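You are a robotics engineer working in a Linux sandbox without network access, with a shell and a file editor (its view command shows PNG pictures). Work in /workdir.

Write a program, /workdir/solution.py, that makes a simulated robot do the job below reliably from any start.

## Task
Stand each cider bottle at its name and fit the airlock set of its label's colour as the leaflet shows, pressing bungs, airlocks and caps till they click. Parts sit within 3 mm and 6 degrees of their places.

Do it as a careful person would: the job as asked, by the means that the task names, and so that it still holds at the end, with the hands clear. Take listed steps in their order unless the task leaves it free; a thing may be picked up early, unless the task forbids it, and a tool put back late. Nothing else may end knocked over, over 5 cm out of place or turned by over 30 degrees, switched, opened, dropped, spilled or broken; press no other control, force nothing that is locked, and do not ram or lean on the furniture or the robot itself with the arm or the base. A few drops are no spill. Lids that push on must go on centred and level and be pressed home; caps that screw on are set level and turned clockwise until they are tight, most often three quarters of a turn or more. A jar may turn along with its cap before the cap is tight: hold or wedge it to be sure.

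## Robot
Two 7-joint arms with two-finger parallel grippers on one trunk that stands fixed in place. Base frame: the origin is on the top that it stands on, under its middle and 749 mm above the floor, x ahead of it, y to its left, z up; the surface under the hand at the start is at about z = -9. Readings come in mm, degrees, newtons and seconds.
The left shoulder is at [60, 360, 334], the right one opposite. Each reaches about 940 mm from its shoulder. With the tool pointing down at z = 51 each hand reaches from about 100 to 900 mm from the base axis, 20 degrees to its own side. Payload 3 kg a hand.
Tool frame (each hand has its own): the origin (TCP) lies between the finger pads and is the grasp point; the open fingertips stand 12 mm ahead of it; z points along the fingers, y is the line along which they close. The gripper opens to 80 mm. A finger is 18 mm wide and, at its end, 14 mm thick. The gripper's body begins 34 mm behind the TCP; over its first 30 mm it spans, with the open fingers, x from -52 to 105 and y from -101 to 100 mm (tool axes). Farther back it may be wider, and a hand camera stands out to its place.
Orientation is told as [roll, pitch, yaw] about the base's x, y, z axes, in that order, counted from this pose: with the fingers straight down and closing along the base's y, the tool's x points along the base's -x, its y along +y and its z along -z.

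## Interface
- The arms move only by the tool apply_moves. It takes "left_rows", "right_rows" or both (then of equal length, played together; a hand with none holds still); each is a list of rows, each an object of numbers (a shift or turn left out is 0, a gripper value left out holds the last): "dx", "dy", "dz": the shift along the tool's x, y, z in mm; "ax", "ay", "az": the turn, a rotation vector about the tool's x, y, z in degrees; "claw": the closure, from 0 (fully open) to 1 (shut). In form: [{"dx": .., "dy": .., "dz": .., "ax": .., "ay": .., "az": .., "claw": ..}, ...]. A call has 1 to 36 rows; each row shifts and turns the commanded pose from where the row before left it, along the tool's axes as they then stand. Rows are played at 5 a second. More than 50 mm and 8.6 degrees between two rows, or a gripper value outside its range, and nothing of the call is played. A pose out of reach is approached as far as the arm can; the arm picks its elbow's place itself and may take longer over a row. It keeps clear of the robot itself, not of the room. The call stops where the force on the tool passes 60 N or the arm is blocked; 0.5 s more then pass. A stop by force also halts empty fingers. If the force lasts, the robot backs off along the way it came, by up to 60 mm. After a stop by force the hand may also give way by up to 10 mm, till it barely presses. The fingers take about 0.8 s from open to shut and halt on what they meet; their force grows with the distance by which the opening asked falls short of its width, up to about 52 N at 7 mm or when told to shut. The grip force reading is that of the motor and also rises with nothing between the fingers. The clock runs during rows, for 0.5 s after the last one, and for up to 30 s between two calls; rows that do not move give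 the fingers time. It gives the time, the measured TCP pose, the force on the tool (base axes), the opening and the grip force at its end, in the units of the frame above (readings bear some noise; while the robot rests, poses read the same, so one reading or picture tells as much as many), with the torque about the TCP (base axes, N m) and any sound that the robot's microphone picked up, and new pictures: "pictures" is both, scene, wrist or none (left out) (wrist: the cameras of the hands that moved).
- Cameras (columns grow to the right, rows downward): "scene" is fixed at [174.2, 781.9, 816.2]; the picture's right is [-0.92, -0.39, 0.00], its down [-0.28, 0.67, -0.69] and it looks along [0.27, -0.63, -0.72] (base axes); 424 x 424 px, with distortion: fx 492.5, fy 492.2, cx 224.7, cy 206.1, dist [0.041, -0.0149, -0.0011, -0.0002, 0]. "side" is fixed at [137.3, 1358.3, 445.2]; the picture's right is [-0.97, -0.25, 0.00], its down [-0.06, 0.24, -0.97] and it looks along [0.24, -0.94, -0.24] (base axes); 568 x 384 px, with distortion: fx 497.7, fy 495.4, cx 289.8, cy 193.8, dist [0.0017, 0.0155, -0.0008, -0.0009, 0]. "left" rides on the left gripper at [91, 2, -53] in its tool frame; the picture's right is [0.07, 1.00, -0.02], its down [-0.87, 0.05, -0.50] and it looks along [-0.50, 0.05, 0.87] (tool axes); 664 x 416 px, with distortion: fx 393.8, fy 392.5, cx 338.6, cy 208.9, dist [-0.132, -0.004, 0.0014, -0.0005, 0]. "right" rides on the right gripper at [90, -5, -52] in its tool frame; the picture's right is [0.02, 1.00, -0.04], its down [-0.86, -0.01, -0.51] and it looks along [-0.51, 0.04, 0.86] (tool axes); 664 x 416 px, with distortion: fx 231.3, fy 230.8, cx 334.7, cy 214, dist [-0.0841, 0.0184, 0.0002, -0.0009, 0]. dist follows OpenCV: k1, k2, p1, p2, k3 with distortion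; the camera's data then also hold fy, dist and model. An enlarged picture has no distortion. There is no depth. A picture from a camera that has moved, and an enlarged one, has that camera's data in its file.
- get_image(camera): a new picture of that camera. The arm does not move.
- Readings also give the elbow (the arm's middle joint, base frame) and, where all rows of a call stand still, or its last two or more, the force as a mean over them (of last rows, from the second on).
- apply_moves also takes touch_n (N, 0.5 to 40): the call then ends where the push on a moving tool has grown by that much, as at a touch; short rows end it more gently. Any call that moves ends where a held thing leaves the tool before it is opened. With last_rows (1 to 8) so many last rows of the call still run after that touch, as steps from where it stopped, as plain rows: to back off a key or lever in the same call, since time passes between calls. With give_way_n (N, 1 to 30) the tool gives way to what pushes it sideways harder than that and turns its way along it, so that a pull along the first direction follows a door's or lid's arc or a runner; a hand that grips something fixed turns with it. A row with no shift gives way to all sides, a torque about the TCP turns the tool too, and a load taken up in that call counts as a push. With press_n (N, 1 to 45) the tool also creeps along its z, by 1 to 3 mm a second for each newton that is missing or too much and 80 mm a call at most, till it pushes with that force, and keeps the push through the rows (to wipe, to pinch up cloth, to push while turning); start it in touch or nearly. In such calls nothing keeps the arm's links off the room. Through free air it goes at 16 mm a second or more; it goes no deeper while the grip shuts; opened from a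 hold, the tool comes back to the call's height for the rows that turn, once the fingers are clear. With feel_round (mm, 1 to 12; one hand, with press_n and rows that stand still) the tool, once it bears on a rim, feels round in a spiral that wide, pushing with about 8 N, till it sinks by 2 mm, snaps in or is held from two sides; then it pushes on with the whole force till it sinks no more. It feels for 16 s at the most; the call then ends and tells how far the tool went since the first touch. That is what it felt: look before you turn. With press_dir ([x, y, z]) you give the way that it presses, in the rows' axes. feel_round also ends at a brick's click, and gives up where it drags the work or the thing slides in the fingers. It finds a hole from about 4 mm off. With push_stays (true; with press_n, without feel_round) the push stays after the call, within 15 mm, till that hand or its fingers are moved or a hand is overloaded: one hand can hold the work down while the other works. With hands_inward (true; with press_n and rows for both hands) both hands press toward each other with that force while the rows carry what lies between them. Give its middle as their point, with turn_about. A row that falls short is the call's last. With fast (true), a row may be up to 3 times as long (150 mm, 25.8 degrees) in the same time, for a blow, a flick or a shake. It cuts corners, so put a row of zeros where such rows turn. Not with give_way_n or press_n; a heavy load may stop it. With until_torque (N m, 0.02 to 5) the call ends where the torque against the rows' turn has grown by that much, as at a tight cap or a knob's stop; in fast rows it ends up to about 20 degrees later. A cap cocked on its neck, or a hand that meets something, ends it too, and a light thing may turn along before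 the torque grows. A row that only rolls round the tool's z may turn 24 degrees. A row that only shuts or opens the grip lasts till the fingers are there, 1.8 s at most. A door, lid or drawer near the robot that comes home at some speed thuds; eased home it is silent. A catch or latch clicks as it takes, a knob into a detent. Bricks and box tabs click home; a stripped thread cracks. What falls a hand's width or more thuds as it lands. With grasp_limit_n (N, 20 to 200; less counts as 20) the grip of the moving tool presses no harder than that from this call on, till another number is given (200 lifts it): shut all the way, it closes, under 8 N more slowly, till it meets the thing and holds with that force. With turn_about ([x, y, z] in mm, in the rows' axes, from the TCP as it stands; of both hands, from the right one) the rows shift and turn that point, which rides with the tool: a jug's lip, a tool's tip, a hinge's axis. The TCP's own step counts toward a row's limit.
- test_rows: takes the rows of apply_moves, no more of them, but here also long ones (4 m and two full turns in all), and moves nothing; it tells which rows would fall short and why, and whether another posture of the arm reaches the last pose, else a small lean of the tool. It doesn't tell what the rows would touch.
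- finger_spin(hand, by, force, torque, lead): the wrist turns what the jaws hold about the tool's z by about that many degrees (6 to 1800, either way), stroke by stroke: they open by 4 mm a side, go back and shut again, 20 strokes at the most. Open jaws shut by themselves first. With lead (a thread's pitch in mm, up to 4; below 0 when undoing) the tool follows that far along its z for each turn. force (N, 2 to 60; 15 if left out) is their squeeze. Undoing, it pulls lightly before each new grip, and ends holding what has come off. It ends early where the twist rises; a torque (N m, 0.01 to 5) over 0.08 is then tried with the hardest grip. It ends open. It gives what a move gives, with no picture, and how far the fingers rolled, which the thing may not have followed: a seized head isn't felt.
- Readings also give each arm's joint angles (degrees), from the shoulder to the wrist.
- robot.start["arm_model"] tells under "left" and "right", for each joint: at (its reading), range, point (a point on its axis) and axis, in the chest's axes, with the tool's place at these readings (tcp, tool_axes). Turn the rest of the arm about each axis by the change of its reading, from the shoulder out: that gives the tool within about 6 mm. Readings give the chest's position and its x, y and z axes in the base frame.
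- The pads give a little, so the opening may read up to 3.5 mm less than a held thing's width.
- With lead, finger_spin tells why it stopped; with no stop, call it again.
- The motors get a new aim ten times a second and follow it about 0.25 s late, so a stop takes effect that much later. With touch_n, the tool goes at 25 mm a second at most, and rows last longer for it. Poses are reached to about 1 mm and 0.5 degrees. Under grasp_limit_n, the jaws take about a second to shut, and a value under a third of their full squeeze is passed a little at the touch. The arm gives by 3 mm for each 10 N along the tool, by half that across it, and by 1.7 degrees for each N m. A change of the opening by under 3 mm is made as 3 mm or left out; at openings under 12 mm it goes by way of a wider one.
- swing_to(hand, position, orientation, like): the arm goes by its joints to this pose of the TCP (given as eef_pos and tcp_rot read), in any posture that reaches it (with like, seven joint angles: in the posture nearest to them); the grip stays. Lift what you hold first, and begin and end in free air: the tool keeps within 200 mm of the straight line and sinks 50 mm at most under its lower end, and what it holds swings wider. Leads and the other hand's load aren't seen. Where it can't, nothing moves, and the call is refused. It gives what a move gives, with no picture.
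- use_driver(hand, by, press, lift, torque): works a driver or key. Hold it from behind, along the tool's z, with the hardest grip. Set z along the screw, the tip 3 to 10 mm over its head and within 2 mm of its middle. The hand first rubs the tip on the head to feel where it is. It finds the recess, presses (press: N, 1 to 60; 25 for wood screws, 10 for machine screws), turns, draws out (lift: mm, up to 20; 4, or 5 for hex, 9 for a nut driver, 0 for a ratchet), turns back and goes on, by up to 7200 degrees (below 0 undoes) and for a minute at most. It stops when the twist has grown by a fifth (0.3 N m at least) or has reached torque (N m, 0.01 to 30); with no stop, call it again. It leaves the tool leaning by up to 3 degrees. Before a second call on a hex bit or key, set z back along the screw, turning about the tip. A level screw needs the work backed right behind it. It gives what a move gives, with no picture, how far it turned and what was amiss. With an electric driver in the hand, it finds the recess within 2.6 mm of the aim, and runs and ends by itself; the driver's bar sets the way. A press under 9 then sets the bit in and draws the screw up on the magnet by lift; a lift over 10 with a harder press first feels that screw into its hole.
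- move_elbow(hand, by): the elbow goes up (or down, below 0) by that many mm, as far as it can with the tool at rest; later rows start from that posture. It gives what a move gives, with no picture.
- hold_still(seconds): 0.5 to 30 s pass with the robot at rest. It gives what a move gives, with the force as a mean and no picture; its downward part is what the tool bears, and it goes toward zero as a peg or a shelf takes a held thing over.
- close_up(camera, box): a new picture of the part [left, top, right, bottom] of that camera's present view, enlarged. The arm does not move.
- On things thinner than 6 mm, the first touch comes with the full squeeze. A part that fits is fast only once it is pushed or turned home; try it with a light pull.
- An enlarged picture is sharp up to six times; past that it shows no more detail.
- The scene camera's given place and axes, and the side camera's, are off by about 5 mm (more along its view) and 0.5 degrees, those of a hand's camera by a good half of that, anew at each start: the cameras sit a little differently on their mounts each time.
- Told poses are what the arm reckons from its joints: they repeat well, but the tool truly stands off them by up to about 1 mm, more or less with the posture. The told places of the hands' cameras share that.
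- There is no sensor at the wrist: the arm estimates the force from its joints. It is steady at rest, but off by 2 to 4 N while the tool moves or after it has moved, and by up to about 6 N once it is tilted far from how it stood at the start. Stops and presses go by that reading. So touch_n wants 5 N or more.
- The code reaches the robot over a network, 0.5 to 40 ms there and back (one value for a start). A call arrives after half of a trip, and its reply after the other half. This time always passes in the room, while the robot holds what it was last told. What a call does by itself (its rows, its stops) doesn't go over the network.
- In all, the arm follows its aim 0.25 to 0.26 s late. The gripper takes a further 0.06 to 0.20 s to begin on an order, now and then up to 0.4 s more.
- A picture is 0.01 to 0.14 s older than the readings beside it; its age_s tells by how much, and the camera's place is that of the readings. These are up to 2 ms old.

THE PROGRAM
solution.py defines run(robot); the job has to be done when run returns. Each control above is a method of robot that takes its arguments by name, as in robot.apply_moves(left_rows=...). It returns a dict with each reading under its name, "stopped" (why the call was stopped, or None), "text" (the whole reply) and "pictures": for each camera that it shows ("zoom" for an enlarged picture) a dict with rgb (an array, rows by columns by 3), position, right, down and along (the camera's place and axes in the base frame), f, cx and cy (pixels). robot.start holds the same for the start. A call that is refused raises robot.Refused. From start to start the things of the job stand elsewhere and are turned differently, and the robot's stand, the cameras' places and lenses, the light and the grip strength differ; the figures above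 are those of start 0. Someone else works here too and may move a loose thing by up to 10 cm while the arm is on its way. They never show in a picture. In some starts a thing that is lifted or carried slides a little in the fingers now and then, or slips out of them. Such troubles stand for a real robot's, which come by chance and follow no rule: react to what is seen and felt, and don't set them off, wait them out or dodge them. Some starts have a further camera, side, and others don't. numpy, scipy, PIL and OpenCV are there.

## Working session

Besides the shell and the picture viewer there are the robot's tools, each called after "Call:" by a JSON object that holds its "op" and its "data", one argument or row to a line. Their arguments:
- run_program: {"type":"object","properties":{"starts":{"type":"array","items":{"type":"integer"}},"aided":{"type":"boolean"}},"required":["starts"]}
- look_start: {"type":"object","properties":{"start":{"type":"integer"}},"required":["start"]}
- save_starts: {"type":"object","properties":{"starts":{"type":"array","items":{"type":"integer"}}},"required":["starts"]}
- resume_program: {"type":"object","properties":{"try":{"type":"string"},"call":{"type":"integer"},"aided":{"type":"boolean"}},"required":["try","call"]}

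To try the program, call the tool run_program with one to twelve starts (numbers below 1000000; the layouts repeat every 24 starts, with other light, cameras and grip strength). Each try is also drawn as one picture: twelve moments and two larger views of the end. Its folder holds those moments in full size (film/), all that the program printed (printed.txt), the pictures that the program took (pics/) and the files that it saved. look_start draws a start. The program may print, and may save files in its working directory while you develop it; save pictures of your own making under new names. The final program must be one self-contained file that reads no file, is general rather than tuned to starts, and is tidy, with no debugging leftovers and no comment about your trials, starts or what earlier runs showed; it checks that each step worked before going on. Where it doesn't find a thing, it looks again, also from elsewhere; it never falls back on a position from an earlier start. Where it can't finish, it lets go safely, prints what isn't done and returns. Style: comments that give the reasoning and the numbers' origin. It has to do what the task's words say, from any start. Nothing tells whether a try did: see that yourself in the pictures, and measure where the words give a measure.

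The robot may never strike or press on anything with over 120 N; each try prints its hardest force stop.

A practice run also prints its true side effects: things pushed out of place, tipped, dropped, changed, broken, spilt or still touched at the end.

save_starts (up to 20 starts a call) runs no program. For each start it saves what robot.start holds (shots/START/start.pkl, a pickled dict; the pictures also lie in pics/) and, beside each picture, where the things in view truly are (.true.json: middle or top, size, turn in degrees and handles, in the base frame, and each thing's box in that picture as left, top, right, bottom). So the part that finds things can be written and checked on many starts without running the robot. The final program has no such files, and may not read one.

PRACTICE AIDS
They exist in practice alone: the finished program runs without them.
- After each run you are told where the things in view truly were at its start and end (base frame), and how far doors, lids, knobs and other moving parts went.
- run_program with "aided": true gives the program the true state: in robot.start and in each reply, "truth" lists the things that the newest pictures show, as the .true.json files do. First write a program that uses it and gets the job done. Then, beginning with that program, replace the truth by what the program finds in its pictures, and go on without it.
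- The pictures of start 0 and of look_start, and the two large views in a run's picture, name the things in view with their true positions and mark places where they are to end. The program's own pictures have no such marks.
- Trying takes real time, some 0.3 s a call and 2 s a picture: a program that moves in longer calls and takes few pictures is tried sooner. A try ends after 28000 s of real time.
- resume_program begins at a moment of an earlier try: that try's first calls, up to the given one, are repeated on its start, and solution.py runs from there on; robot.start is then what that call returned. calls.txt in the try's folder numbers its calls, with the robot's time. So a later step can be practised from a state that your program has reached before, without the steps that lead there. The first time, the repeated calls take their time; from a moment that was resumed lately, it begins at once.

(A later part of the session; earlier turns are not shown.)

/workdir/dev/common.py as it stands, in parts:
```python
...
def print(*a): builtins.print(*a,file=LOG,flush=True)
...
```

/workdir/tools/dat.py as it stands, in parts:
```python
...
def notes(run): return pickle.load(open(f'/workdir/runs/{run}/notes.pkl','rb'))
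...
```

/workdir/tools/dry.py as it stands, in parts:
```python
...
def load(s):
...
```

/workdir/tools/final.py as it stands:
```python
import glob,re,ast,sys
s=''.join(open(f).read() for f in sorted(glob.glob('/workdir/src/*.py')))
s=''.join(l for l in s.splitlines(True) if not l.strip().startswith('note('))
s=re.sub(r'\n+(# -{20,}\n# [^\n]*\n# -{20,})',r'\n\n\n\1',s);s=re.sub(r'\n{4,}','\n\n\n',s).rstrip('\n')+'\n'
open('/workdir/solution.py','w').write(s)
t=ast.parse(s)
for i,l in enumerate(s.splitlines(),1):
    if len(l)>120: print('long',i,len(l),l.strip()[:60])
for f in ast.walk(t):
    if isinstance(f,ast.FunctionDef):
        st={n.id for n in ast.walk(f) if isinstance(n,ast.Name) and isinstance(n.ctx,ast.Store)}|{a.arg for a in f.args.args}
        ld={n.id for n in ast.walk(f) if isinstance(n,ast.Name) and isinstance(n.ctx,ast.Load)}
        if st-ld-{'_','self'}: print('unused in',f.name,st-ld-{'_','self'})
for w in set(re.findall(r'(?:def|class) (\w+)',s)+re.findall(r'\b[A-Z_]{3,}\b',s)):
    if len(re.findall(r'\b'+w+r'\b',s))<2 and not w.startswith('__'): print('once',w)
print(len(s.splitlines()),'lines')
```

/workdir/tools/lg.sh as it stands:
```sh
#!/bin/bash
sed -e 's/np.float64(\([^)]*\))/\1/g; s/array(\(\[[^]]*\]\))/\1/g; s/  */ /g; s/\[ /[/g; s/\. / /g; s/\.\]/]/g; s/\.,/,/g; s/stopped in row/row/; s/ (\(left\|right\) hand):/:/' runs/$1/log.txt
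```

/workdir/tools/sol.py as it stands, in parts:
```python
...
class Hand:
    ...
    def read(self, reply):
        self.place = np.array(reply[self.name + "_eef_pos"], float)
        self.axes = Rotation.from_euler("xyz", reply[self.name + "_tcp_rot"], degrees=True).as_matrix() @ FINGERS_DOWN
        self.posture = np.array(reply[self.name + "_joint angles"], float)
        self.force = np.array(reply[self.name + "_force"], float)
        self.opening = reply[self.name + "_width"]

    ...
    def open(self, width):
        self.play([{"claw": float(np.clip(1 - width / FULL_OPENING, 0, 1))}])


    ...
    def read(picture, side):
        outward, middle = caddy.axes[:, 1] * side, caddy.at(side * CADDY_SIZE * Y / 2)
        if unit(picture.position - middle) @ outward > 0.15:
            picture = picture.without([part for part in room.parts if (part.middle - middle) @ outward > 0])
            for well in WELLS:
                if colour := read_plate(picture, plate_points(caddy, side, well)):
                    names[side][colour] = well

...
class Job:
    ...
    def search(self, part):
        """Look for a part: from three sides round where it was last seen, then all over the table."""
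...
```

```bash
cd /workdir && python3 - <<'E'
import glob,pickle,re,os
import numpy as np
from collections import Counter
heard=Counter()
rows=[]
for d in sorted(glob.glob('runs/0[23]*_start*')):
    if not os.path.exists(d+'/log.txt'): continue
    L=open(d+'/log.txt').read().split('\n')
    cur=None
    for i,l in enumerate(L):
        m=re.match(r'#(\d+) (measure|done|plan) (\w+) (\w+)',l)
        if m: cur=(m[3],m[4])
        if 'top touch' in l and 'snap' in L[i-1]:
            rows.append((d,cur,l,L[i-1].strip()[:110]))
print(len(rows))
for r in rows: print(r[0][5:],r[1],r[2][:40],r[3][14:75])
E
```

```text
21
023_start13 ('red', 'airlock') #90 top touch [-0.   0.   0.7]  7.4 [228.5 -59.9 237.7] F [-1.6  2.4 -0.1] w 15.7 stopped in 
023_start8 ('yellow', 'cap') #102 top touch [0.5 0.6 1.2]  9.5 [321.5 198.7 232.9] F [-1.5 -0.5 -0.3] w 0.0 stopped in r
023_start8 ('green', 'cap') #110 top touch [0.2 0.8 1.5]  2.3 [324.3 294.8 232.8] F [-0.2 -0.6 -0.3] w 0.0 stopped in r
023_start8 ('red', 'cap') #118 top touch [0.9 1.  1.4]  1.8 [317.3 103.1 232.9] F [-1.1 -0.6 -1. ] w 0.0 stopped in r
031_start9 ('green', 'bung') #49 top touch [0.3 0.2 0.6]  8.3 [324.  168.  168.6] F [-2.7 -0.1  1.3] w 0.0 stopped in r
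032_start19 ('green', 'cap') #149 top touch [0.8 0.8 0.5]  293.0 [200.5  29.3 238.2] F [-0.3 -1.1 -0.5] w 0.0 stopped in
034_start2018 ('green', 'cap') #124 top touch [0.4 0.7 1.2]  16.8 [293.3 163.8 241.1] F [ 0.1 -2.2 -0.2] w 0.0 stopped in 
034_start2033 ('green', 'airlock') #77 top touch [0.4 0.8 1.7]  9.7 [320.7 249.5 223.3] F [-1.4  1.  -0.2] w 16.3 stopped in 
034_start2033 ('red', 'airlock') #85 top touch [0.5 0.8 2.1]  6.3 [210.   99.7 223.6] F [-0.2  0.5  0.3] w 15.8 stopped in 
034_start2035 ('yellow', 'airlock') #61 top touch [-0.1  0.1  1.3]  9.2 [223.3 124.1 235.1] F [-0.8  0.3 -1.2] w 16.3 stopped in 
035_start2033 ('green', 'airlock') #64 top touch [0.6 0.6 2.2]  6.2 [321.8 249.6 223.8] F [-1.7 -0.1  1. ] w 15.8 stopped in 
035_start2033 ('red', 'airlock') #72 top touch [0.5 0.4 2.2]  0.7 [211.3  99.3 223.5] F [-1.7 -0.6  1.7] w 15.8 stopped in 
035_start2058 ('yellow', 'cap') #101 top touch [ 0.9 -1.   1.9]  7.8 [ 262.9 -225.3  247.4] F [ 0.1 -0.4 -0.9] w 0.0 stopped i
036_start3030 ('yellow', 'cap') #109 top touch [0.6 0.  0.6]  42.5 [183.6 137.7 232.6] F [-0.9  1.4  1.7] w 0.0 stopped in 
036_start3031 ('yellow', 'cap') #101 top touch [0.5 0.1 0.5]  3.6 [397.   63.9 224.4] F [ 0.2 -1.3  2.6] w 0.0 stopped in r
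036_start3032 ('red', 'airlock') #70 top touch [ 0.1 -0.2  1. ]  1.2 [318.9  98.9 229.4] F [0.7 0.1 1.4] w 16.0 stopped in row
036_start3036 ('red', 'airlock') #103 top touch [0.2 0.  0.7]  60.5 [ 307.2 -107.8  229.4] F [ 0.6  1.  -1.4] w 16.2 stopped
037_start3034 ('red', 'bung') #47 top touch [ 0.2 -0.   0.6]  7.7 [232.9 142.9 172.3] F [ 0.7 -0.2 -1. ] w 0.0 stopped in r
037_start3043 ('red', 'cap') #112 top touch [0.1 0.9 0.8]  1.5 [244.6 222.2 238.1] F [-1.3  1.   0.4] w 0.0 stopped in r
037_start3043 ('green', 'cap') #123 top touch [ 0.9 -0.2  0.8]  30.0 [198.6  26.6 238.2] F [0.6 3.8 1.3] w 0.0 stopped in row
037_start3047 ('red', 'cap') #114 top touch [ 0.7 -0.7  1.5]  44.3 [305.3  37.2 234. ] F [-1.7  0.2  2.3] w 0.0 stopped in 
```

```bash
cd /workdir && python3 - <<'E'
import glob,pickle,re,os
import numpy as np
for name in "023_start8 032_start19 034_start2018 035_start2058 036_start3030 036_start3031 037_start3043 037_start3047 031_start9 037_start3034 034_start2033 035_start2033 034_start2035 036_start3032".split():
    d='runs/'+name
    try: N=pickle.load(open(d+'/notes.pkl','rb'))
    except Exception as e: print(name,e); continue
    hist={}
    for i,(t,x,tr) in enumerate(N):
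        for a in tr:
            if a['centre'][2]>130 and 'bell' not in a['name'] and 'bottle' not in a['name']:
                h=hist.setdefault(a['name'],[])
                c=tuple(int(v) for v in a['centre'])
                if not h or h[-1][1]!=c: h.append((i,c))
    print(name)
    for k in sorted(hist,key=lambda n:n.split()[::-1]):
        if ('cap' in k and name not in('031_start9','037_start3034','034_start2033','035_start2033','034_start2035','036_start3032')) or ('bung' in k and name in('031_start9','037_start3034')) or (k.endswith('airlock') and name in('034_start2033','035_start2033','034_start2035','036_start3032')):
            print('   ',k,hist[k][-3:])
E
cat runs/037_start3047/printed.txt | tail -12 | cut -c1-400
```

```text
023_start8
    green airlock cap [(107, (326, 294, 215)), (108, (325, 294, 215)), (110, (325, 294, 214))]
    red airlock cap [(113, (319, 99, 264)), (115, (317, 101, 215)), (118, (317, 101, 214))]
    yellow airlock cap [(97, (320, 197, 264)), (99, (320, 197, 215)), (102, (320, 197, 214))]
032_start19
    green airlock cap [(146, (200, 28, 221)), (147, (200, 27, 221)), (149, (200, 27, 220))]
    red airlock cap [(129, (245, 216, 271)), (131, (246, 218, 221)), (135, (246, 218, 220))]
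    yellow airlock cap [(116, (223, 124, 269)), (118, (224, 123, 221)), (122, (224, 123, 220))]
034_start2018
    green airlock cap [(121, (293, 161, 223)), (122, (293, 162, 223)), (124, (293, 162, 222))]
    red airlock cap [(129, (99, 142, 271)), (131, (99, 143, 223))]
    yellow airlock cap [(111, (195, 151, 272)), (113, (196, 151, 223)), (117, (196, 151, 222))]
035_start2058
    green airlock cap [(106, (196, -151, 229)), (109, (195, -150, 229)), (110, (195, -151, 228))]
    red airlock cap [(112, (333, -297, 277)), (114, (335, -296, 228)), (115, (335, -295, 228))]
    yellow airlock cap [(98, (263, -223, 229)), (99, (263, -222, 229)), (102, (264, -223, 229))]
036_start3030
    green airlock cap [(112, (193, 45, 265)), (114, (193, 44, 215))]
    red airlock cap [(118, (174, 229, 265)), (119, (194, 212, 302)), (120, (174, 229, 215))]
    yellow airlock cap [(104, (184, 137, 265)), (106, (184, 137, 216)), (109, (184, 137, 215))]
036_start3031
    green airlock cap [(104, (303, 68, 256)), (106, (302, 71, 207)), (107, (301, 72, 206))]
    red airlock cap [(110, (488, 58, 256)), (112, (487, 60, 206))]
    yellow airlock cap [(96, (397, 65, 257)), (98, (395, 65, 208)), (101, (395, 65, 206))]
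037_start3043
    green airlock cap [(120, (199, 27, 221)), (121, (199, 26, 221)), (123, (199, 26, 220))]
    red airlock cap [(109, (246, 221, 221)), (110, (245, 220, 221)), (112, (245, 220, 220))]
    yellow airlock cap [(101, (222, 125, 269)), (103, (222, 124, 220))]
037_start3047
    green airlock cap [(103, (335, 232, 216)), (104, (334, 232, 216)), (107, (334, 232, 215))]
    red airlock cap [(109, (305, 38, 264)), (111, (306, 38, 216)), (112, (305, 38, 216))]
    yellow airlock cap [(93, (321, 137, 265)), (95, (321, 137, 216)), (99, (321, 137, 215))]
031_start9
    green bung [(49, (326, 167, 144)), (68, (325, 167, 144)), (69, (326, 167, 144))]
    red bung [(122, (312, -23, 144)), (133, (312, -24, 144)), (134, (312, -23, 144))]
    yellow bung [(42, (319, 72, 144)), (62, (318, 72, 144)), (63, (319, 72, 144))]
037_start3034
    green bung [(55, (225, 338, 148)), (56, (225, 338, 147)), (83, (226, 338, 147))]
    red bung [(47, (234, 143, 147)), (79, (235, 143, 147)), (117, (235, 144, 147))]
    yellow bung [(87, (228, 242, 147)), (88, (229, 243, 147)), (89, (230, 241, 147))]
034_start2033
    green airlock [(77, (321, 248, 171)), (133, (322, 247, 171)), (134, (321, 248, 171))]
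    red airlock [(85, (210, 98, 171)), (141, (211, 98, 171)), (142, (210, 98, 171))]
    yellow airlock [(93, (267, 173, 172)), (94, (266, 173, 172)), (97, (266, 173, 171))]
035_start2033
    green airlock [(59, (321, 248, 221)), (61, (322, 248, 172)), (64, (322, 248, 171))]
    red airlock [(72, (210, 98, 171)), (100, (210, 99, 171)), (110, (210, 98, 171))]
    yellow airlock [(82, (265, 173, 220)), (84, (266, 173, 172)), (88, (266, 173, 171))]
034_start2035
    green airlock [(66, (200, 26, 181)), (120, (199, 26, 181)), (121, (200, 26, 181))]
    red airlock [(73, (246, 219, 181)), (106, (247, 220, 181)), (107, (246, 219, 181))]
    yellow airlock [(57, (222, 124, 231)), (58, (223, 124, 182)), (61, (223, 124, 181))]
036_start3032
    green airlock [(59, (323, 294, 227)), (61, (324, 292, 177))]
    red airlock [(65, (319, 101, 226)), (67, (319, 100, 178)), (70, (319, 100, 177))]
    yellow airlock [(50, (321, 199, 227)), (52, (321, 197, 177)), (53, (321, 196, 177))]
```

```bash
cd /workdir && cat > tools/snaps.py <<'E'
import glob,pickle,re,os,sys
import numpy as np
from collections import Counter,defaultdict
out=defaultdict(Counter);odd=[];forces=defaultdict(list)
for d in sorted(sum((glob.glob(a) for a in sys.argv[1:]),[])):
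    if not os.path.exists(d+'/log.txt'): continue
    try: N=pickle.load(open(d+'/notes.pkl','rb'))
    except Exception: continue
    L=open(d+'/log.txt').read().split('\n')
    cur=None
    for i,l in enumerate(L):
        m=re.match(r'#(\d+) (measure|done|plan) (\w+) (\w+)',l)
        if m: cur=(m[3],m[4])
        m=re.match(r'#(\d+) top touch',l)
        if m:
            n=int(m[1]);early='snap' in L[i-1]
            name=f'{cur[0]} '+{'cap':'airlock cap'}.get(cur[1],cur[1])
            z=lambda k:[a['centre'][2] for a in N[k][2] if a['name']==name]
            before=z(n-1);after=next((z(k) for k in range(n+1,len(N)) if z(k)),z(n) if early else [])
            F=0;hand=L[i-1].split()[2]
            for l2 in L[i+1:i+20]:
                if early or l2.startswith('#'): break
                f=re.search(r'F \[(.*?)\]',l2)
                if f: F=max(F,float(f[1].split()[2]))
                if 'snap' in l2: break
            forces[d[5:],cur[1]].append(round(F))
            if before and after:
                dz=before[0]-after[0];out[cur[1],early][dz]+=1
                if dz<=0 and cur[1]=='cap': odd.append((d[5:],cur,early,hand,F))
for k in sorted(out): print(k,sorted(out[k].items()))
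for o in odd: print(o)
for kind in('cap','airlock'):
    print(kind,sorted(v for (d,k),v in forces.items() if k==kind))
E
python3 tools/snaps.py 'runs/0[23]*_start*'
python3 - <<'E'
import pickle
for name,c in (("037_start3047","red"),("035_start2058","yellow")):
    N=pickle.load(open('/workdir/runs/'+name+'/notes.pkl','rb'))
    hist={}
    for i,(t,x,tr) in enumerate(N):
        for a in tr:
            if a['centre'][2]>130 and 'bell' not in a['name'] and 'bottle' not in a['name']:
                h=hist.setdefault(a['name'],[])
                cc=tuple(int(v) for v in a['centre'])+(a['tilt'],a['yaw'])
                if not h or h[-1][1]!=cc: h.append((i,cc))
    for k in hist:
        if k.startswith(c): print(name,k,hist[k][-5:])
print(N[-1][2][0])
E
```

```text
('airlock', False) [(1.0, 101), (2.0, 46)]
('airlock', True) [(1.0, 8)]
('bung', False) [(1.0, 203), (2.0, 23)]
('bung', True) [(1.0, 2)]
('cap', False) [(0.0, 2), (1.0, 88), (2.0, 28)]
('cap', True) [(0.0, 2), (1.0, 8), (2.0, 1)]
('035_start2046', ('red', 'cap'), False, 'l', 51.3)
('035_start2046', ('red', 'cap'), False, 'l', 55.2)
('035_start2058', ('yellow', 'cap'), True, 'l', 0)
('037_start3047', ('red', 'cap'), True, 'l', 0)
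cap [[0], [0], [0, 0], [0, 0, 0], [0, 20], [11, 17, 19], [14], [14], [14], [14, 13], [14, 14], [15, 15, 0], [16], [16], [16, 11, 15], [16, 16, 19], [16, 18, 23], [16, 20, 23], [16, 29, 25], [17], [17, 11], [17, 18, 21], [17, 21, 20], [18, 15], [18, 15, 0], [18, 17, 15], [18, 28, 23], [19], [19, 18, 18], [19, 22], [20], [20, 28, 25], [21], [21, 0, 15], [22, 19, 13], [22, 28], [23, 38, 40], [23, 39, 29], [24, 35, 37], [24, 39], [25, 30, 30], [25, 31, 30], [25, 37], [25, 38, 29], [28, 26, 18], [28, 34, 40], [28, 35, 51, 55, 53], [28, 37], [28, 38, 16], [29], [29, 16], [29, 26, 15], [29, 26, 29], [29, 40, 32], [30, 26, 39], [30, 35, 17], [30, 38, 27], [31, 33, 33], [34, 38, 37], [35, 35], [35, 35, 39], [35, 39, 38], [36, 23], [36, 40, 36], [36, 42], [37], [37, 24, 28], [37, 37, 40], [37, 38], [38, 36, 36], [38, 38], [39, 33, 35], [39, 39, 42], [39, 40, 39], [40, 21, 22], [40, 34, 38], [40, 36], [44, 40, 38]]
airlock [[0], [0], [0], [0, 0, 17], [0, 0, 17], [11], [11], [11, 22, 31], [14], [14, 17, 16], [15], [15], [15, 24, 28], [16, 0], [16, 17], [17, 22], [19, 21], [21], [21, 33], [23, 22, 25], [23, 30, 16], [24, 18, 18], [25, 28, 35], [25, 35, 26], [26, 19, 23], [26, 20, 26], [27, 19, 34], [28, 37, 26], [29], [29, 17, 17], [30, 21], [30, 38, 39], [31, 33, 27], [32, 32, 37], [32, 41, 35], [34, 26, 40], [34, 38, 40], [35, 32, 36], [35, 35, 42], [35, 39, 42], [36, 17], [36, 38, 38], [37, 38, 36], [37, 40, 35], [37, 41, 39], [38, 21], [38, 36, 29], [38, 37, 36], [38, 37, 40], [38, 40], [39, 34, 39], [39, 42], [39, 44, 36], [40, 40], [41, 35, 43], [41, 36, 39], [41, 37, 30], [42, 37, 40], [42, 38], [42, 38, 38], [43, 37, 40], [44, 37], [44, 40]]
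037_start3047 red bung [(45, (305, 38, 145, 1, -15.0)), (46, (305, 38, 145, 0, -15.0)), (49, (305, 39, 144, 0, -15.0)), (59, (305, 38, 144, 0, -15.0)), (60, (305, 39, 144, 0, -15.0))]
037_start3047 red airlock [(57, (303, 38, 227, 1, -20.0)), (59, (306, 38, 177, 0, -20.0)), (60, (305, 39, 176, 0, -20.0)), (111, (305, 38, 176, 0, -20.0)), (112, (305, 39, 176, 0, -20.0))]
037_start3047 red airlock cap [(109, (305, 38, 264, 0, -166.0)), (111, (306, 38, 216, 0, -167.0)), (112, (305, 38, 216, 0, -167.0)), (114, (305, 38, 216, 0, -166.0))]
035_start2058 yellow bung [(32, (264, -223, 157, 1, -29.0)), (33, (264, -223, 157, 0, -29.0)), (36, (263, -224, 155, 0, -29.0)), (56, (264, -223, 156, 1, -29.0)), (57, (264, -222, 155, 0, -29.0))]
035_start2058 yellow airlock [(54, (262, -225, 239, 0, 0.0)), (56, (263, -224, 189, 1, 0.0)), (57, (264, -222, 188, 0, 0.0))]
035_start2058 yellow airlock cap [(96, (263, -223, 277, 0, 41.0)), (98, (263, -223, 229, 1, 41.0)), (99, (263, -222, 229, 0, 41.0)), (102, (264, -223, 229, 0, 41.0))]
{'name': 'bottle caddy', 'centre': [265.0, -223.0, 14.0], 'size': [300.0, 100.0, 32.0], 'yaw': -46.0, 'tilt': 0, 'foot_top_z': [-2.0, 30.0]}
```

```bash
cd /workdir && cat > tools/snaps2.py <<'E'
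import glob,pickle,re,os,sys
import numpy as np
from collections import Counter,defaultdict
low=Counter();rel=defaultdict(Counter)
for d in sorted(sum((glob.glob(a) for a in sys.argv[1:]),[])):
    if not os.path.exists(d+'/log.txt'): continue
    try: N=pickle.load(open(d+'/notes.pkl','rb'))
    except Exception: continue
    L=open(d+'/log.txt').read().split('\n')
    cur=None;how={}
    nm=lambda c,k:f'{c} '+{'cap':'airlock cap'}.get(k,k)
    z=lambda k,name:[a['centre'][2] for a in N[k][2] if a['name']==name]
    for i,l in enumerate(L):
        m=re.match(r'#(\d+) (measure|done|plan) (\w+) (\w+)',l)
        if m: cur=(m[3],m[4])
        if m and m[2]=='done' and l.strip().endswith('home') and cur[1] in('cap','airlock','bung'): how[cur]=('held',int(m[1]))
        m=re.match(r'#(\d+) top touch',l)
        if m:
            n=int(m[1]);early='snap' in L[i-1]
            how[cur]=('early',n) if early else ('press',n+1)
            for below in {'cap':('airlock','bung'),'airlock':('bung',),'bung':()}.get(cur[1],()):
                name=nm(cur[0],below)
                b=z(n-1,name);a=z(n+1,name) if n+1<len(N) else []
                if a and b:
                    low[cur[1],below,b[0]-a[0]]+=1
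                    if b[0]!=a[0]: print(d,cur,below,b,a)
    for kind in('cap','airlock','bung'):
        fin={}
        for (c,k),(h,n) in how.items():
            if k==kind:
                zz=[z(j,nm(c,k))[0] for j in range(n,len(N)) if z(j,nm(c,k))]
                if zz: fin[c]=(h,zz[-1])
        ref=[v for h,v in fin.values() if h=='press']
        if ref:
            for c,(h,v) in fin.items():
                rel[kind,h][v-min(ref)]+=1
print(sorted(low.items()))
for k in sorted(rel): print(k,sorted(rel[k].items()))
E
python3 tools/snaps2.py 'runs/0[23]*_start*'
```

```text
[(('airlock', 'bung', 0.0), 155), (('cap', 'airlock', 0.0), 125), (('cap', 'bung', 0.0), 125)]
('airlock', 'early') [(0.0, 5)]
('airlock', 'held') [(0.0, 20)]
('airlock', 'press') [(0.0, 145), (2.0, 1), (3.0, 1)]
('bung', 'early') [(0.0, 2)]
('bung', 'held') [(0.0, 9)]
('bung', 'press') [(0.0, 225), (1.0, 1)]
('cap', 'early') [(0.0, 2), (1.0, 2)]
('cap', 'held') [(0.0, 15)]
('cap', 'press') [(0.0, 114), (197.0, 2)]
```

```bash
cd /workdir && grep -n -E "^ *(85[6-9]|860)\b" runs/037_start3047/calls.txt | cut -c1-200; cat > solution.py <<'E'
import numpy as np
def run(robot):
    def show(r):
        print(r['left_eef_pos'],r['left_force'],r.get('heard'),[(a['name'],a['centre'],a['foot_top_z']) for a in r.get('truth',[]) if 'cap' in a['name']])
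    show(robot.start); print(robot.start.get('text','')[:900])
    for i in range(9):
        r=robot.apply_moves(left_rows=[{'dz':3}],pictures='both'); show(r)
        if r['left_force'][2]>42: break
    show(robot.apply_moves(left_rows=[{'dz':-4}]*4+[{'dz':-10}]*4,pictures='both'))
E
```

```text
856:856 1040.2 s hold_still
857:857 1040.2 s close_up
858:858 1042.3 s apply_moves
859:859 1044.3 s apply_moves
860:860 1045.8 s apply_moves
```

Call:
{"op": "resume_program", "data": {
  "try": "037_start3047",
  "call": 859,
  "aided": true
}}

```text
start 3047: the program ran to its end; ended at 1052 s after 8 calls; force stops 0; side effects: none; picture: runs/038_start3047/film.png
truly, at the start (base frame, mm): bottle caddy middle [319.0, 135.0, 6.0], turned -99.0 degrees; apple cider bottle middle [317.0, 506.0, 64.0], turned 123.0 degrees; airlock bell middle [335.0, -132.0, 7.0], turned 119.0 degrees; pear cider bottle middle [338.0, 344.0, 64.0], turned -83.0 degrees; airlock bell middle [503.0, 87.0, 7.0], turned -103.0 degrees; cherry cider bottle middle [171.0, 273.0, 64.0], turned 73.0 degrees; airlock bell middle [142.0, 40.0, 7.0], turned 14.0 degrees; green bung middle [103.0, -209.0, 3.0], turned -118.0 degrees; green airlock middle [278.0, -403.0, 7.0], turned 32.0 degrees; green airlock cap middle [328.0, -215.0, -4.0], turned -113.0 degrees; yellow bung middle [499.0, 251.0, 3.0], turned 30.0 degrees; yellow airlock middle [507.0, 11.0, 7.0], turned -50.0 degrees; yellow airlock cap middle [243.0, -316.0, -4.0], turned -109.0 degrees; red bung middle [488.0, -97.0, 3.0], turned -160.0 degrees; red airlock middle [241.0, -118.0, 7.0], turned -83.0 degrees; red airlock cap middle [169.0, -240.0, -4.0], turned -107.0 degrees
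truly, at the end (base frame, mm): bottle caddy middle [320.0, 136.0, 6.0], turned -99.0 degrees; apple cider bottle middle [334.0, 232.0, 72.0], turned 82.0 degrees; airlock bell middle [334.0, 233.0, 186.0], turned 129.0 degrees; pear cider bottle middle [321.0, 137.0, 72.0], turned 157.0 degrees; airlock bell middle [322.0, 138.0, 186.0], turned -43.0 degrees; cherry cider bottle middle [305.0, 38.0, 72.0], turned 103.0 degrees; airlock bell middle [307.0, 39.0, 186.0], turned -28.0 degrees; green bung middle [334.0, 232.0, 144.0], turned 164.0 degrees; green airlock middle [334.0, 232.0, 176.0], turned -22.0 degrees; green airlock cap middle [334.0, 232.0, 215.0], turned 27.0 degrees; yellow bung middle [321.0, 137.0, 144.0], turned 1.0 degrees; yellow airlock middle [321.0, 137.0, 176.0], turned 113.0 degrees; yellow airlock cap middle [321.0, 137.0, 215.0], turned 179.0 degrees; red bung middle [305.0, 38.0, 144.0], turned -15.0 degrees; red airlock middle [305.0, 38.0, 176.0], turned -20.0 degrees; red airlock cap middle [306.0, 38.0, 216.0], turned -166.0 degrees
 4.4, 44.0, -100.6]
left_elbow: [40.9, 356.0, 660.2]
right_eef_pos: [270.9, -723.3, 463.9]
right_tcp_rot: [0.0, 0.0, -60.0]
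right_force: [-2.9, 0.6, 0.6]
right_wrist_torque: [0.01, -0.23, 0.09]
right_width: 0.5
right_grip_force: 0.1
right_joint angles: [-49.1, -25.6, -8.7, 125.1, -3.8, 80.3, 3.6]
right_elbow: [9.0, -320.1, 654.2]
left joints allow a turn about the tool's z of: [120.0, -260.0]
chest position: [0.1, 0.0, 334.1]
chest axes: [[1.0, 0.0, 0.0], [0.0, 1.0, 0.0], [0.0, 0.0, 1.0]]
heard: snap
stopped in row 7 (left hand): the force on the tool changed by as much as was asked; the commanded pose now lies on the row's line, as far along as the tool got
[304.9, 37.2, 233.6] [-1.4, -2.1, 7.5] None [('green airlock cap', [334.0, 232.0, 215.0], [209.0, 221.0]), ('yellow airlock cap', [321.0, 137.0, 215.0], [209.0, 221.0]), ('red airlock cap', [305.0, 38.0, 216.0], [210.0, 222.0])]
[305.8, 36.6, 233.6] [-2.7, -1.1, 14.4] None [('green airlock cap', [334.0, 232.0, 215.0], [209.0, 221.0]), ('yellow airlock cap', [321.0, 137.0, 215.0], [209.0, 221.0]), ('red airlock cap', [306.0, 38.0, 216.0], [210.0, 222.0])]
[306.0, 36.1, 233.5] [-2.8, -0.7, 20.5] None [('green airlock cap', [334.0, 232.0, 215.0], [209.0, 221.0]), ('yellow airlock cap', [321.0, 137.0, 215.0], [209.0, 221.0]), ('red airlock cap', [306.0, 37.0, 216.0], [210.0, 222.0])]
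[306.1, 36.1, 233.8] [-4.2, 0.6, 28.5] None [('green airlock cap', [334.0, 232.0, 215.0], [209.0, 221.0]), ('yellow airlock cap', [321.0, 137.0, 215.0], [209.0, 221.0]), ('red airlock cap', [306.0, 37.0, 216.0], [210.0, 222.0])]
[306.4, 35.4, 233.8] [-3.6, 1.3, 34.9] None [('green airlock cap', [334.0, 232.0, 215.0], [209.0, 221.0]), ('yellow airlock cap', [321.0, 137.0, 215.0], [209.0, 221.0]), ('red airlock cap', [307.0, 37.0, 216.0], [210.0, 222.0])]
[306.6, 34.9, 233.7] [-4.2, 3.9, 40.9] None [('green airlock cap', [334.0, 232.0, 215.0], [209.0, 221.0]), ('yellow airlock cap', [321.0, 137.0, 215.0], [209.0, 221.0]), ('red airlock cap', [307.0, 36.0, 216.0], [210.0, 222.0])]
[307.0, 34.6, 233.3] [-3.4, 3.9, 47.4] None [('green airlock cap', [334.0, 232.0, 215.0], [209.0, 221.0]), ('yellow airlock cap', [321.0, 137.0, 215.0], [209.0, 221.0]), ('red airlock cap', [307.0, 36.0, 216.0], [210.0, 222.0])]
[304.7, 37.8, 269.4] [1.3, 0.1, -0.5] None [('green airlock cap', [334.0, 232.0, 215.0], [209.0, 221.0]), ('yellow airlock cap', [321.0, 137.0, 215.0], [209.0, 221.0]), ('red airlock cap', [306.0, 38.0, 216.0], [210.0, 222.0])]
```

```bash
cd /workdir && python3 tools/final.py && bash tools/lg.sh 037_start3036 | awk '/^#8[0-9] /,/^#9[7]/' | cut -c1-190 | head -70
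```

```text
once INTER_LINEAR
once TM_CCORR
once FONT_HERSHEY_DUPLEX
once BORDER_REPLICATE
once STEREO_SGBM_MODE_HH
once TCP
once TERM_CRITERIA_COUNT
once run
once INTER_AREA
2147 lines
#80 done red airlock home 
#81 plan white bell left 1.6 0 None 
 729 apply l 879.5 [270 723.8 463.7] F [-1 0.1 -1.5] w 33.0 
#82 measure white bell [0.5 0.2 0 ] 0 1.0 | err [0.5 0.2 -0 ] prior [0 0 -0.1] tilt 0
 742 apply l 894.8 [279.8 -248.7 83.3] F [-1.1 0.4 -1.3] w 33.0 
 743 apply l 897.4 [280.9 -248.3 31.9] F [-2.1 -0.3 -1.1] w 33.0 
 744 apply l 898.7 [281 -248.2 31.8] F [-2.2 -0.4 -1.2] w 20.8 
 745 apply l 900.2 [281.6 -248.1 82.2] F [-0.2 0 -2.4] w 20.8 
 746 swing l 901.5 [309.3 -255.4 128.6] F [0.1 1.1 -0.4] w 8.2 stopped: the held thing left the tool 
Setback with the white bell: the white bell is not in the fingers.
#83 search white bell 0 0.99 [250.9 -316.9 7.6] [0.6 0.8 0 ] 
#84 examine white bell 3 0.85 [251 -316.7 7.9] [0.6 0.8 0 ] 
#85 plan white bell left 10.9 55 None 
 788 apply l 950.5 [270.7 722.9 464.1] F [-0.5 -0.6 -3 ] w 32.3 
 800 apply l 967.4 [279.6 -278.7 100.6] F [0 1.8 -2.5] w 32.3 
#86 measure white bell [-0.3 0.2 -0 ] 0 1.0 | err [-0.3 0.4 -0.1] prior [0 0.3 -0.1] tilt -0
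 803 apply l 969.6 [264.6 -300.4 63.8] F [2.2 1.2 -3.3] w 32.3 
 804 apply l 970.4 [264.4 -298.5 63.8] F [2.4 0.9 -2.8] w 32.3 
 805 apply l 972.9 [263.7 -299.7 13.2] F [0.1 1.6 -2 ] w 32.3 
 806 apply l 974.2 [263.8 -299.6 13.2] F [0.2 1.7 -2.2] w 20.8 
 807 apply l 975.7 [263.3 -299.8 63.1] F [2 0.4 -2.8] w 20.8 
#87 load white bell [0.4 0.3 -0.1] 1.7 0.94 | err [0.1 -0.9 -0.2] prior [0.1 -0.5 0.1] tilt -0
#88 measure yellow airlock [0.8 -2.2 -0.2] 0 0.9 | err [0.7 -0.8 0.2] prior [-0.1 1.4 0.3] tilt 0
 818 apply l 988.9 [215.7 -105.2 263.1] F [1.6 1.3 -0.5] w 20.4 
 819 apply l 991.6 [216.6 -105.7 232.8] F [2.3 1.7 -0.1] w 20.4 
#89 touch [0.5 -0.6 -0.2] 
 820 apply l 992.5 [216.5 -105.6 232.9] F [2.3 2.4 0 ] w 32.3 
 821 apply l 994.1 [216.4 -105.1 283.7] F [1.5 1.6 -1.2] w 32.3 
#90 measure white bell [6.5 -8.6 2.5] 0 0.68 | err [7.2 -9.3 2.3] prior [0.7 -0.8 -0.2] tilt 0
#91 done white bell home 
#92 plan white bell left 0.9 0 None 
 824 apply l 997.3 [216.4 -105.1 283.3] F [1.6 1.8 -1.3] w 32.3 
#93 measure white bell [0.1 -0.8 0 ] 0 1.0 | err [0.1 -0.8 -0 ] prior [0 0 -0.1] tilt 0
 833 apply l 1005.6 [351.8 -289.6 81.9] F [0.4 1.2 -1.6] w 32.3 
 834 apply l 1008.1 [351.5 -290.2 32.5] F [-0.2 0.1 -0.6] w 32.3 
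 835 apply l 1009.2 [351.4 -290.2 32.4] F [-0.1 0.1 -0.5] w 20.8 
 836 apply l 1010.7 [351.2 -289.4 82.5] F [-0.2 1.1 -1.3] w 20.6 
#94 load white bell [0.6 0.5 -0.5] 2.0 0.97 | err [0.1 0.4 0.5] prior [0 -0.5 -0 ] tilt 1
#95 measure green airlock [0 -0.8 -0.1] 0 0.81 | err [0.5 -0.4 0.3] prior [0.5 0.4 0.3] tilt 0
 846 apply l 1020.6 [117.3 -99.4 260.1] F [0.1 1.8 -1.1] w 20.6 
 847 apply l 1023.3 [116.9 -99.6 230.9] F [-0.4 1.7 -0.7] w 20.6 
#96 touch [-0.5 -0.3 0.9] 
 848 apply l 1024.2 [116.9 -99.6 230.8] F [-0.5 1.7 -0.7] w 32.5 
 849 apply l 1025.7 [117 -99 280.9] F [-0.3 1.2 -1.2] w 32.5 
#97 measure white bell [1.8 -1.9 0.1] 0 0.95 | err [0.3 -0.3 0 ] prior [-1.5 1.6 -0.1] tilt 0
```

```bash
cd /workdir && cat src/10_geometry.py src/20_arm.py src/30_picture.py
```

```text
# ---------------------------------------------------------------------------------------------
# Geometry
# ---------------------------------------------------------------------------------------------

X, Y, UP = np.eye(3)
FINGERS_DOWN = np.diag([-1.0, 1.0, -1.0])  # the tool's axes at roll = pitch = yaw = 0


class Trouble(Exception):
    """A step did not work out; the caller may look again and repeat it."""


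def unit(v):
    return v / np.maximum(np.linalg.norm(v, axis=-1, keepdims=True), 1e-12)


def turn(axis, degrees):
    """Rotation matrices about one unit axis, for a number or an array of angles."""
    a = np.radians(degrees)[..., None, None]
    cross = np.cross(np.eye(3), axis)
    return np.eye(3) + np.sin(a) * cross + (1 - np.cos(a)) * (cross @ cross)


def from_rotvec(degrees):
    return Rotation.from_rotvec(degrees, degrees=True).as_matrix()


def to_rotvec(matrix):
    return Rotation.from_matrix(matrix).as_rotvec(degrees=True)


def apply(matrices, vectors):
    return (matrices @ np.asarray(vectors, float)[..., None])[..., 0]


def inverse(matrices):
    return np.swapaxes(matrices, -1, -2)


def angle_between(a, b):
    return np.degrees(np.arccos(np.clip(np.sum(unit(a) * unit(b), -1), -1, 1)))


def angle_about(axis, a, b):
    """The turn about the axis that takes a into the half plane of b."""
    return np.degrees(np.arctan2(np.cross(a, b) @ axis, np.sum(a * b, -1) - (a @ axis) * (b @ axis)))


def shortest_turn(a, b):
    """The rotations that take the directions a into b."""
    return from_rotvec(unit(np.cross(a, b)) * angle_between(a, b)[..., None])


def frame_along(axis):
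    """Axes (as columns) whose z is the given one and whose y is level."""
    y = np.cross(UP, axis)
    y = unit(y) if np.linalg.norm(y) > 1e-6 else Y
    return np.column_stack([np.cross(y, axis), y, axis])


def circle(axis, step):
    """Directions all round the axis, step degrees apart."""
    return turn(axis, np.arange(0, 360, step)) @ frame_along(axis)[:, 0]


def level_grid(corners, step, z=0.0):
    xs, ys = (np.arange(low, high + step / 2, step) for low, high in np.transpose(corners))
    return np.stack(np.meshgrid(xs, ys, z, indexing="ij"), -1)[:, :, 0]


@dataclass
class Cylinder:
    foot: np.ndarray
    axis: np.ndarray
    radius: float
    length: float

    def bound(self):
        return self.foot + self.axis * self.length / 2, np.hypot(self.radius, self.length / 2)

    def distance(self, points):
        d = points - self.foot
        h = d @ self.axis
        across = np.sqrt(np.maximum(np.sum(d * d, -1) - h * h, 0)) - self.radius
        along = np.abs(h - self.length / 2) - self.length / 2
        return np.hypot(np.maximum(across, 0), np.maximum(along, 0)) + np.minimum(np.maximum(across, along), 0)


@dataclass
class Box:
    middle: np.ndarray
    axes: np.ndarray
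    half: np.ndarray

    def bound(self):
        return self.middle, np.linalg.norm(self.half)

    def distance(self, points):
        d = np.abs((points - self.middle) @ self.axes) - self.half
        return np.linalg.norm(np.maximum(d, 0), axis=-1) + np.minimum(d.max(-1), 0)


FAR = 40.0  # gaps wider than this are all equally good, which saves computing them


def gaps(solids, centres, radii):
    """For each sphere (centres: ... x n x 3), its distance from the nearest solid, up to FAR."""
    flat = centres.reshape(-1, 3)
    sizes = np.broadcast_to(radii, centres.shape[:-1]).ravel()
    out = np.full(len(flat), FAR)
    if solids:
        middles, reaches = map(np.array, zip(*(solid.bound() for solid in solids)))
        close = cdist(middles, flat) < reaches[:, None] + sizes + FAR
        for solid, near in zip(solids, close):
            if near.any():
                out[near] = np.minimum(out[near], solid.distance(flat[near]) - sizes[near])
    return out.reshape(centres.shape[:-1])


# ---------------------------------------------------------------------------------------------
# The robot's body: kinematics, and spheres that cover it
# ---------------------------------------------------------------------------------------------

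FINGERTIP, FINGER_THICKNESS, FULL_OPENING = 12.0, 14.0, 80.0  # from the robot's data

# Rows of x, y, z, radius in the tool's frame. The robot's data give only a box round the gripper,
# too coarse for work between bottles, so its outline was measured in pictures from the side.
HAND_BODY = np.array(
    [(x, y, -45, 11.5) for x in (-9, 9) for y in np.linspace(-91, 91, 13)]  # the slim lower edge
    + [(0, y, -72, 32) for y in np.linspace(-76, 76, 7)]
    + [(-41, y, z, 15) for y in (-12, 12) for z in (-54, -75)]  # the block opposite the camera
    + [(95, 0, -64, 24), (62, 0, -82, 16)]  # the camera and its stalk
    + [(0, 0, -135, 48), (0, 68, -115, 34), (68, 0, -115, 34)],  # the flange and its lug
    float)


def hand_spheres(opening):
    """Centres and radii of the spheres that cover the hand at this opening; fingers come first."""
    finger = [(x, opening / 2 + y, z, r) for y, z, r, xs in (
        (3.5, 8.5, 3.5, (-5.5, 5.5)), (10.5, 8.5, 3.5, (-5.5, 5.5)), (7.5, 0, 7.5, (-2.5, 2.5)),
        (13, -13, 8, (-2.5, 2.5)), (17, -26, 10, (-2, 2))) for x in xs]
    rows = np.vstack([finger, np.array(finger) * (1, -1, 1, 1), HAND_BODY])
    return rows[:, :3], rows[:, 3]


FINGER_SPHERES = 20


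def stand_solids():
    """The parts of the robot that never move: the mast, and both arms' plates and feet.

    The feet are given the 20 to 30 mm more that the robot's own guard keeps the hands from them.
    """
    solids = [Cylinder(np.array([0.0, 0, -20]), UP, 58, 100),
              Box(np.array([-15.0, 0, 95]), np.eye(3), np.array([98.0, 30, 22])),
              Cylinder(np.array([0.0, 0, 100]), unit(np.array([-0.23, 0, 1])), 26, 900)]
    for y in (-360.0, 360.0):
        solids += [Box(np.array([30, y, -10]), np.eye(3), np.array([130.0, 98, 11])),
                   Cylinder(np.array([60, y, 0]), UP, 92, 290),
                   Cylinder(np.array([-10, y, 0]), UP, 100, 150)]
    return solids


def two_turns(a, b, start, end, branch):
    """Angles with turn(a, first) turn(b, second) start = end, for axes at right angles."""
    on_a, on_b = end @ a, start @ b
    rest = np.sum(start * start, -1) - on_a ** 2 - on_b ** 2
    side = branch * np.sqrt(np.where(rest >= 0, rest, np.nan))
    middle = on_a[:, None] * a + on_b[:, None] * b + side[:, None] * np.cross(a, b)
    return angle_about(a, middle, end), angle_about(b, start, middle)


class Arm:
    """One arm's kinematics, from robot.start["arm_model"]. Postures are rows of seven angles."""

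    LIMIT_MARGIN = 7.0  # left to the arm's own choice of elbow during rows

    def __init__(self, model, chest):
        self.at = np.array(model["at"])
        self.low, self.high = np.array(model["range"]).T
        self.points = np.array(model["point"]) + chest
        self.axes = unit(np.array(model["axis"]))
        self.tcp = np.array(model["tcp"]) + chest
        self.tool = Rotation.from_matrix(np.array(model["tool_axes"]).T).as_matrix()
        p, a = self.points, self.axes
        shoulder, elbow, wrist = p[1], p[3], p[5]
        forearm = a[4] * ((elbow - wrist) @ a[4])
        bulge = a[5] * np.sign(a[0, 2])  # the forearm curves out to one side; the arms are mirror images
        back = -self.tool[:, 2]
        # (joint that carries it, centre, radius); the links are 110 to 125 mm thick in pictures.
        spheres = [(0, shoulder + k * a[1], 64) for k in (-68, 0, 68)]
        spheres += [(1, shoulder + k * (p[2] - shoulder), 66) for k in (0.3, 0.55, 0.8)]
        spheres += [(2, elbow + k * a[3], 60) for k in (-55, 0, 55)]
        spheres += [(4, wrist + k * forearm, 62) for k in (0.8, 0.6)]
        spheres += [(4, wrist + k * forearm + side * bulge, r)
                    for k, side, r in ((0.45, 50, 50), (0.3, 82, 38), (0.16, 85, 40), (0, 78, 52))]
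        spheres += [(5, wrist, 56)] + [(5, self.tcp + k * back, 50) for k in (180, 215, 245)]
        self.carriers, self.centres, self.radii = map(np.array, zip(*spheres))

    def links(self, postures):
        """Rotation and shift of each link from where it is in the model."""
        rotation, shift = np.eye(3), np.zeros(3)
        rotations, shifts = [], []
        for i in range(7):
            joint = turn(self.axes[i], postures[:, i] - self.at[i])
            shift = shift + apply(rotation, self.points[i] - joint @ self.points[i])
            rotation = rotation @ joint
            rotations.append(rotation)
            shifts.append(shift)
        return np.stack(rotations, 1), np.stack(shifts, 1)

    def forward(self, postures):
        """The tool's places and axes, and the centres of the links' spheres."""
        rotations, shifts = self.links(postures)
        spheres = apply(rotations[:, self.carriers], self.centres) + shifts[:, self.carriers]
        return rotations[:, 6] @ self.tcp + shifts[:, 6], rotations[:, 6] @ self.tool, spheres

    def solve(self, places, axes, step=4.0):
        """All postures that reach the poses, with the last joint on a grid: (pose numbers, postures).

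        With the last joint fixed, the wrist's place is known; its distance from the shoulder gives
        the elbow's angle, and the two joint groups at wrist and shoulder follow in closed form.
        """
        p, a = self.points, self.axes
        shoulder, wrist = p[1], p[5]
        grid = np.arange(self.low[6] + 12, self.high[6] - 11, step) - self.at[6]
        pose, t7 = np.repeat(np.arange(len(places)), len(grid)), np.tile(grid, len(places))
        r7 = (axes @ self.tool.T)[pose]
        r6 = r7 @ turn(a[6], -t7)
        to_shoulder = shoulder - (places[pose] + r7 @ (p[6] - self.tcp) + r6 @ (wrist - p[6]))
        u, v = wrist - p[3], shoulder - p[3]
        cosine = (u @ u + v @ v - np.sum(to_shoulder ** 2, -1)) / (2 * np.sqrt((u @ u) * (v @ v)))
        folded = angle_about(a[3], u, v)
        t4 = folded - np.sign(folded) * np.degrees(np.arccos(np.clip(cosine, -1, 1)))
        # Past a cosine of -0.94 the arm is nearly stretched and rows would spin the elbow.
        keep = (cosine > -0.94) & (t4 + self.at[3] < self.high[3] - self.LIMIT_MARGIN)
        pose, t7, t4, r6, to_shoulder = pose[keep], t7[keep], t4[keep], r6[keep], to_shoulder[keep]
        r4 = turn(a[3], t4)
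        found = []
        for wrist_branch in (1, -1):
            t5, t6 = two_turns(a[4], a[5], apply(inverse(r6), to_shoulder), inverse(r4) @ v - u, wrist_branch)
            r3 = r6 @ inverse(r4 @ turn(a[4], t5) @ turn(a[5], t6))
            for branch in (1, -1):
                t1, t2 = two_turns(a[0], a[1], np.tile(a[2], (len(r3), 1)), r3 @ a[2], branch)
                t3 = angle_about(a[2], a[1], inverse(turn(a[0], t1) @ turn(a[1], t2)) @ r3 @ a[1])
                found.append(np.column_stack([t1, t2, t3, t4, t5, t6, t7]))
        middle = (self.low + self.high) / 2
        postures = (np.vstack(found) + self.at - middle + 180) % 360 - 180 + middle
        keep = self.allowed(postures, self.LIMIT_MARGIN)
        keep &= (np.abs(postures[:, [0, 2, 4]]) < (150, 110, 125)).all(1)  # one family: elbow above
        return np.tile(pose, 4)[keep], postures[keep]

    def allowed(self, postures, margin):
        # Beyond 135 degrees in the sixth joint the hand folds against the forearm.
        return ((postures > self.low + margin) & (postures < self.high - margin)).all(-1) & (postures[..., 5] < 135)

    def awkwardness(self, postures):
        """Near zero for an upright elbow with every joint well inside its range."""
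        room = np.minimum(postures - self.low, self.high - postures)
        twist = (postures[:, 2] / 70) ** 2 + (postures[:, 4] / 80) ** 2 + (postures[:, 0] / 150) ** 2
        return 6 * np.exp(-room / 9).sum(1) + twist + 2 * np.exp((45 - postures[:, 3]) / 10)

    def follow(self, postures, places, axes, rounds=3):
        """The postures nearest to the given ones that reach nearby poses, as rows would find them."""
        for _ in range(rounds):
            rotations, shifts = self.links(postures)
            tcp, tool = rotations[:, 6] @ self.tcp + shifts[:, 6], rotations[:, 6] @ self.tool
            joint_axes = apply(rotations, self.axes)
            levers = tcp[:, None] - apply(rotations, self.points) - shifts
            jacobian = inverse(np.concatenate([np.cross(joint_axes, levers) / 300, joint_axes], -1))
            error = np.hstack([(places - tcp) / 300, np.radians(to_rotvec(axes @ inverse(tool)))])
            weights = np.linalg.solve(jacobian @ inverse(jacobian) + 1e-4 * np.eye(6), error[..., None])
            postures = postures + np.degrees(inverse(jacobian) @ weights)[..., 0].clip(-25, 25)
        return postures


# ---------------------------------------------------------------------------------------------
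# Pictures
# ---------------------------------------------------------------------------------------------

def without_cast(rgb):
    """The picture with its commonest nearly grey colour, as a rule the table's, made truly grey."""
    pixels = rgb[::4, ::4].reshape(-1, 3)
    pixels = np.log(pixels[(pixels.min(1) > 40) & (pixels.max(1) < 250)].astype(float))
    chroma, cast = pixels - pixels.mean(1, keepdims=True), np.zeros(3)
    for window in (0.1, 0.08, 0.06, 0.04, 0.04):  # casts reach 0.15; the light wood lies 0.3 from grey
        weights = np.exp(-np.sum((chroma - cast) ** 2, 1) / (2 * window ** 2))
        cast = cast + weights @ (chroma - cast) / (weights.sum() + 20)
    return (rgb * np.exp(cast.max() - cast)).round().clip(0, 255).astype(np.uint8)


@dataclass
class Picture:
    rgb: np.ndarray
    position: np.ndarray
    axes: np.ndarray  # columns: right, down, along
    focal: np.ndarray
    centre: np.ndarray
    dist: np.ndarray
    hidden: np.ndarray = None  # pixels that show the robot itself
    hand: int = 0  # whose camera took it: 0 for the left one, 1 for the right one

    @staticmethod
    def of(data):
        axes = Rotation.from_matrix(np.column_stack([data["right"], data["down"], data["along"]])).as_matrix()
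        return Picture(without_cast(data["rgb"]), np.array(data["position"], float), axes,
                       np.array([data["f"], data.get("fy", data["f"])]), np.array([data["cx"], data["cy"]]),
                       np.array(data.get("dist", np.zeros(5)), float))

    @property
    def size(self):
        return np.array(self.rgb.shape[1::-1])

    def corrected(self, error):
        """The same picture with the camera shifted and turned, in its own axes, by six numbers."""
        return replace(self, position=self.position + self.axes @ error[:3], axes=self.axes @ from_rotvec(error[3:]))

    def carried(self, place, axes):
        """The same camera, so far told in a frame that has this place and these axes."""
        return replace(self, position=place + axes @ self.position, axes=axes @ self.axes)

    def depth(self, points):
        return (points - self.position) @ self.axes[:, 2]

    def project(self, points):
        local = (points - self.position) @ self.axes
        x, y = np.moveaxis(local[..., :2] / np.maximum(local[..., 2:], 1e-3), -1, 0)
        k1, k2, p1, p2, k3 = self.dist
        # The lens's polynomial folds back outside the picture, so it is held at its corner's value.
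        r2 = np.minimum(x * x + y * y, 1.3 * np.sum((self.size / 2 / self.focal) ** 2))
        gain = 1 + r2 * (k1 + r2 * (k2 + r2 * k3)) + np.clip(2 * p1 * y + 2 * p2 * x, -0.02, 0.02)
        return np.stack([x * gain + p2 * r2, y * gain + p1 * r2], -1) * self.focal + self.centre

    def rays(self, pixels):
        flat = ((np.asarray(pixels, float) - self.centre) / self.focal).reshape(-1, 1, 2)
        ideal = cv2.undistortPointsIter(flat, np.eye(3), self.dist, None, None, (cv2.TERM_CRITERIA_COUNT, 20, 0))
        rays = np.column_stack([ideal[:, 0], np.ones(len(flat))]) @ self.axes.T
        return unit(rays).reshape(np.shape(pixels)[:-1] + (3,))

    def shows(self, pixels, border=2):
        inside = ((pixels >= border) & (pixels <= self.size - 1 - border)).all(-1)
        if self.hidden is not None:
            columns, rows = np.moveaxis(np.clip(pixels, 0, self.size - 1).round().astype(int), -1, 0)
            inside &= ~self.hidden[rows, columns]
        return inside

    def cover(self, centres, radii, within):
        """The pixels that show any of these spheres within this distance (worked out on every fourth, for speed)."""
        columns, rows = np.meshgrid(np.arange(1.5, self.size[0], 4), np.arange(1.5, self.size[1], 4))
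        distances = np.linalg.norm(centres - self.position, axis=-1)
        ahead = self.rays(np.stack([columns, rows], -1)) @ (centres - self.position).T
        hit = (ahead > 0) & (distances ** 2 - ahead ** 2 < radii ** 2)
        hit &= (distances > radii + 8) & (distances < radii + within)
        return cv2.resize(hit.any(-1).astype(np.float32), tuple(map(int, self.size))) > 0.2

    def without(self, parts):
        """The same picture with these parts masked, so that their edges are not taken for another thing's."""
        hidden = self.hidden.astype(np.uint8)
        for part in parts:
            points, normals = part.outline(self.position)
            pixels = self.project(points + 1.5 * normals).clip(-5000, 5000)
            if self.depth(part.middle) > 0:
                cv2.fillConvexPoly(hidden, cv2.convexHull(pixels.astype(np.int32)), 1)
        return replace(self, hidden=hidden > 0)


def sample(image, pixels):
    """Values of an image at a two-dimensional array of pixel places."""
    return cv2.remap(image, pixels.astype(np.float32), None, cv2.INTER_LINEAR, borderMode=cv2.BORDER_REPLICATE)
```

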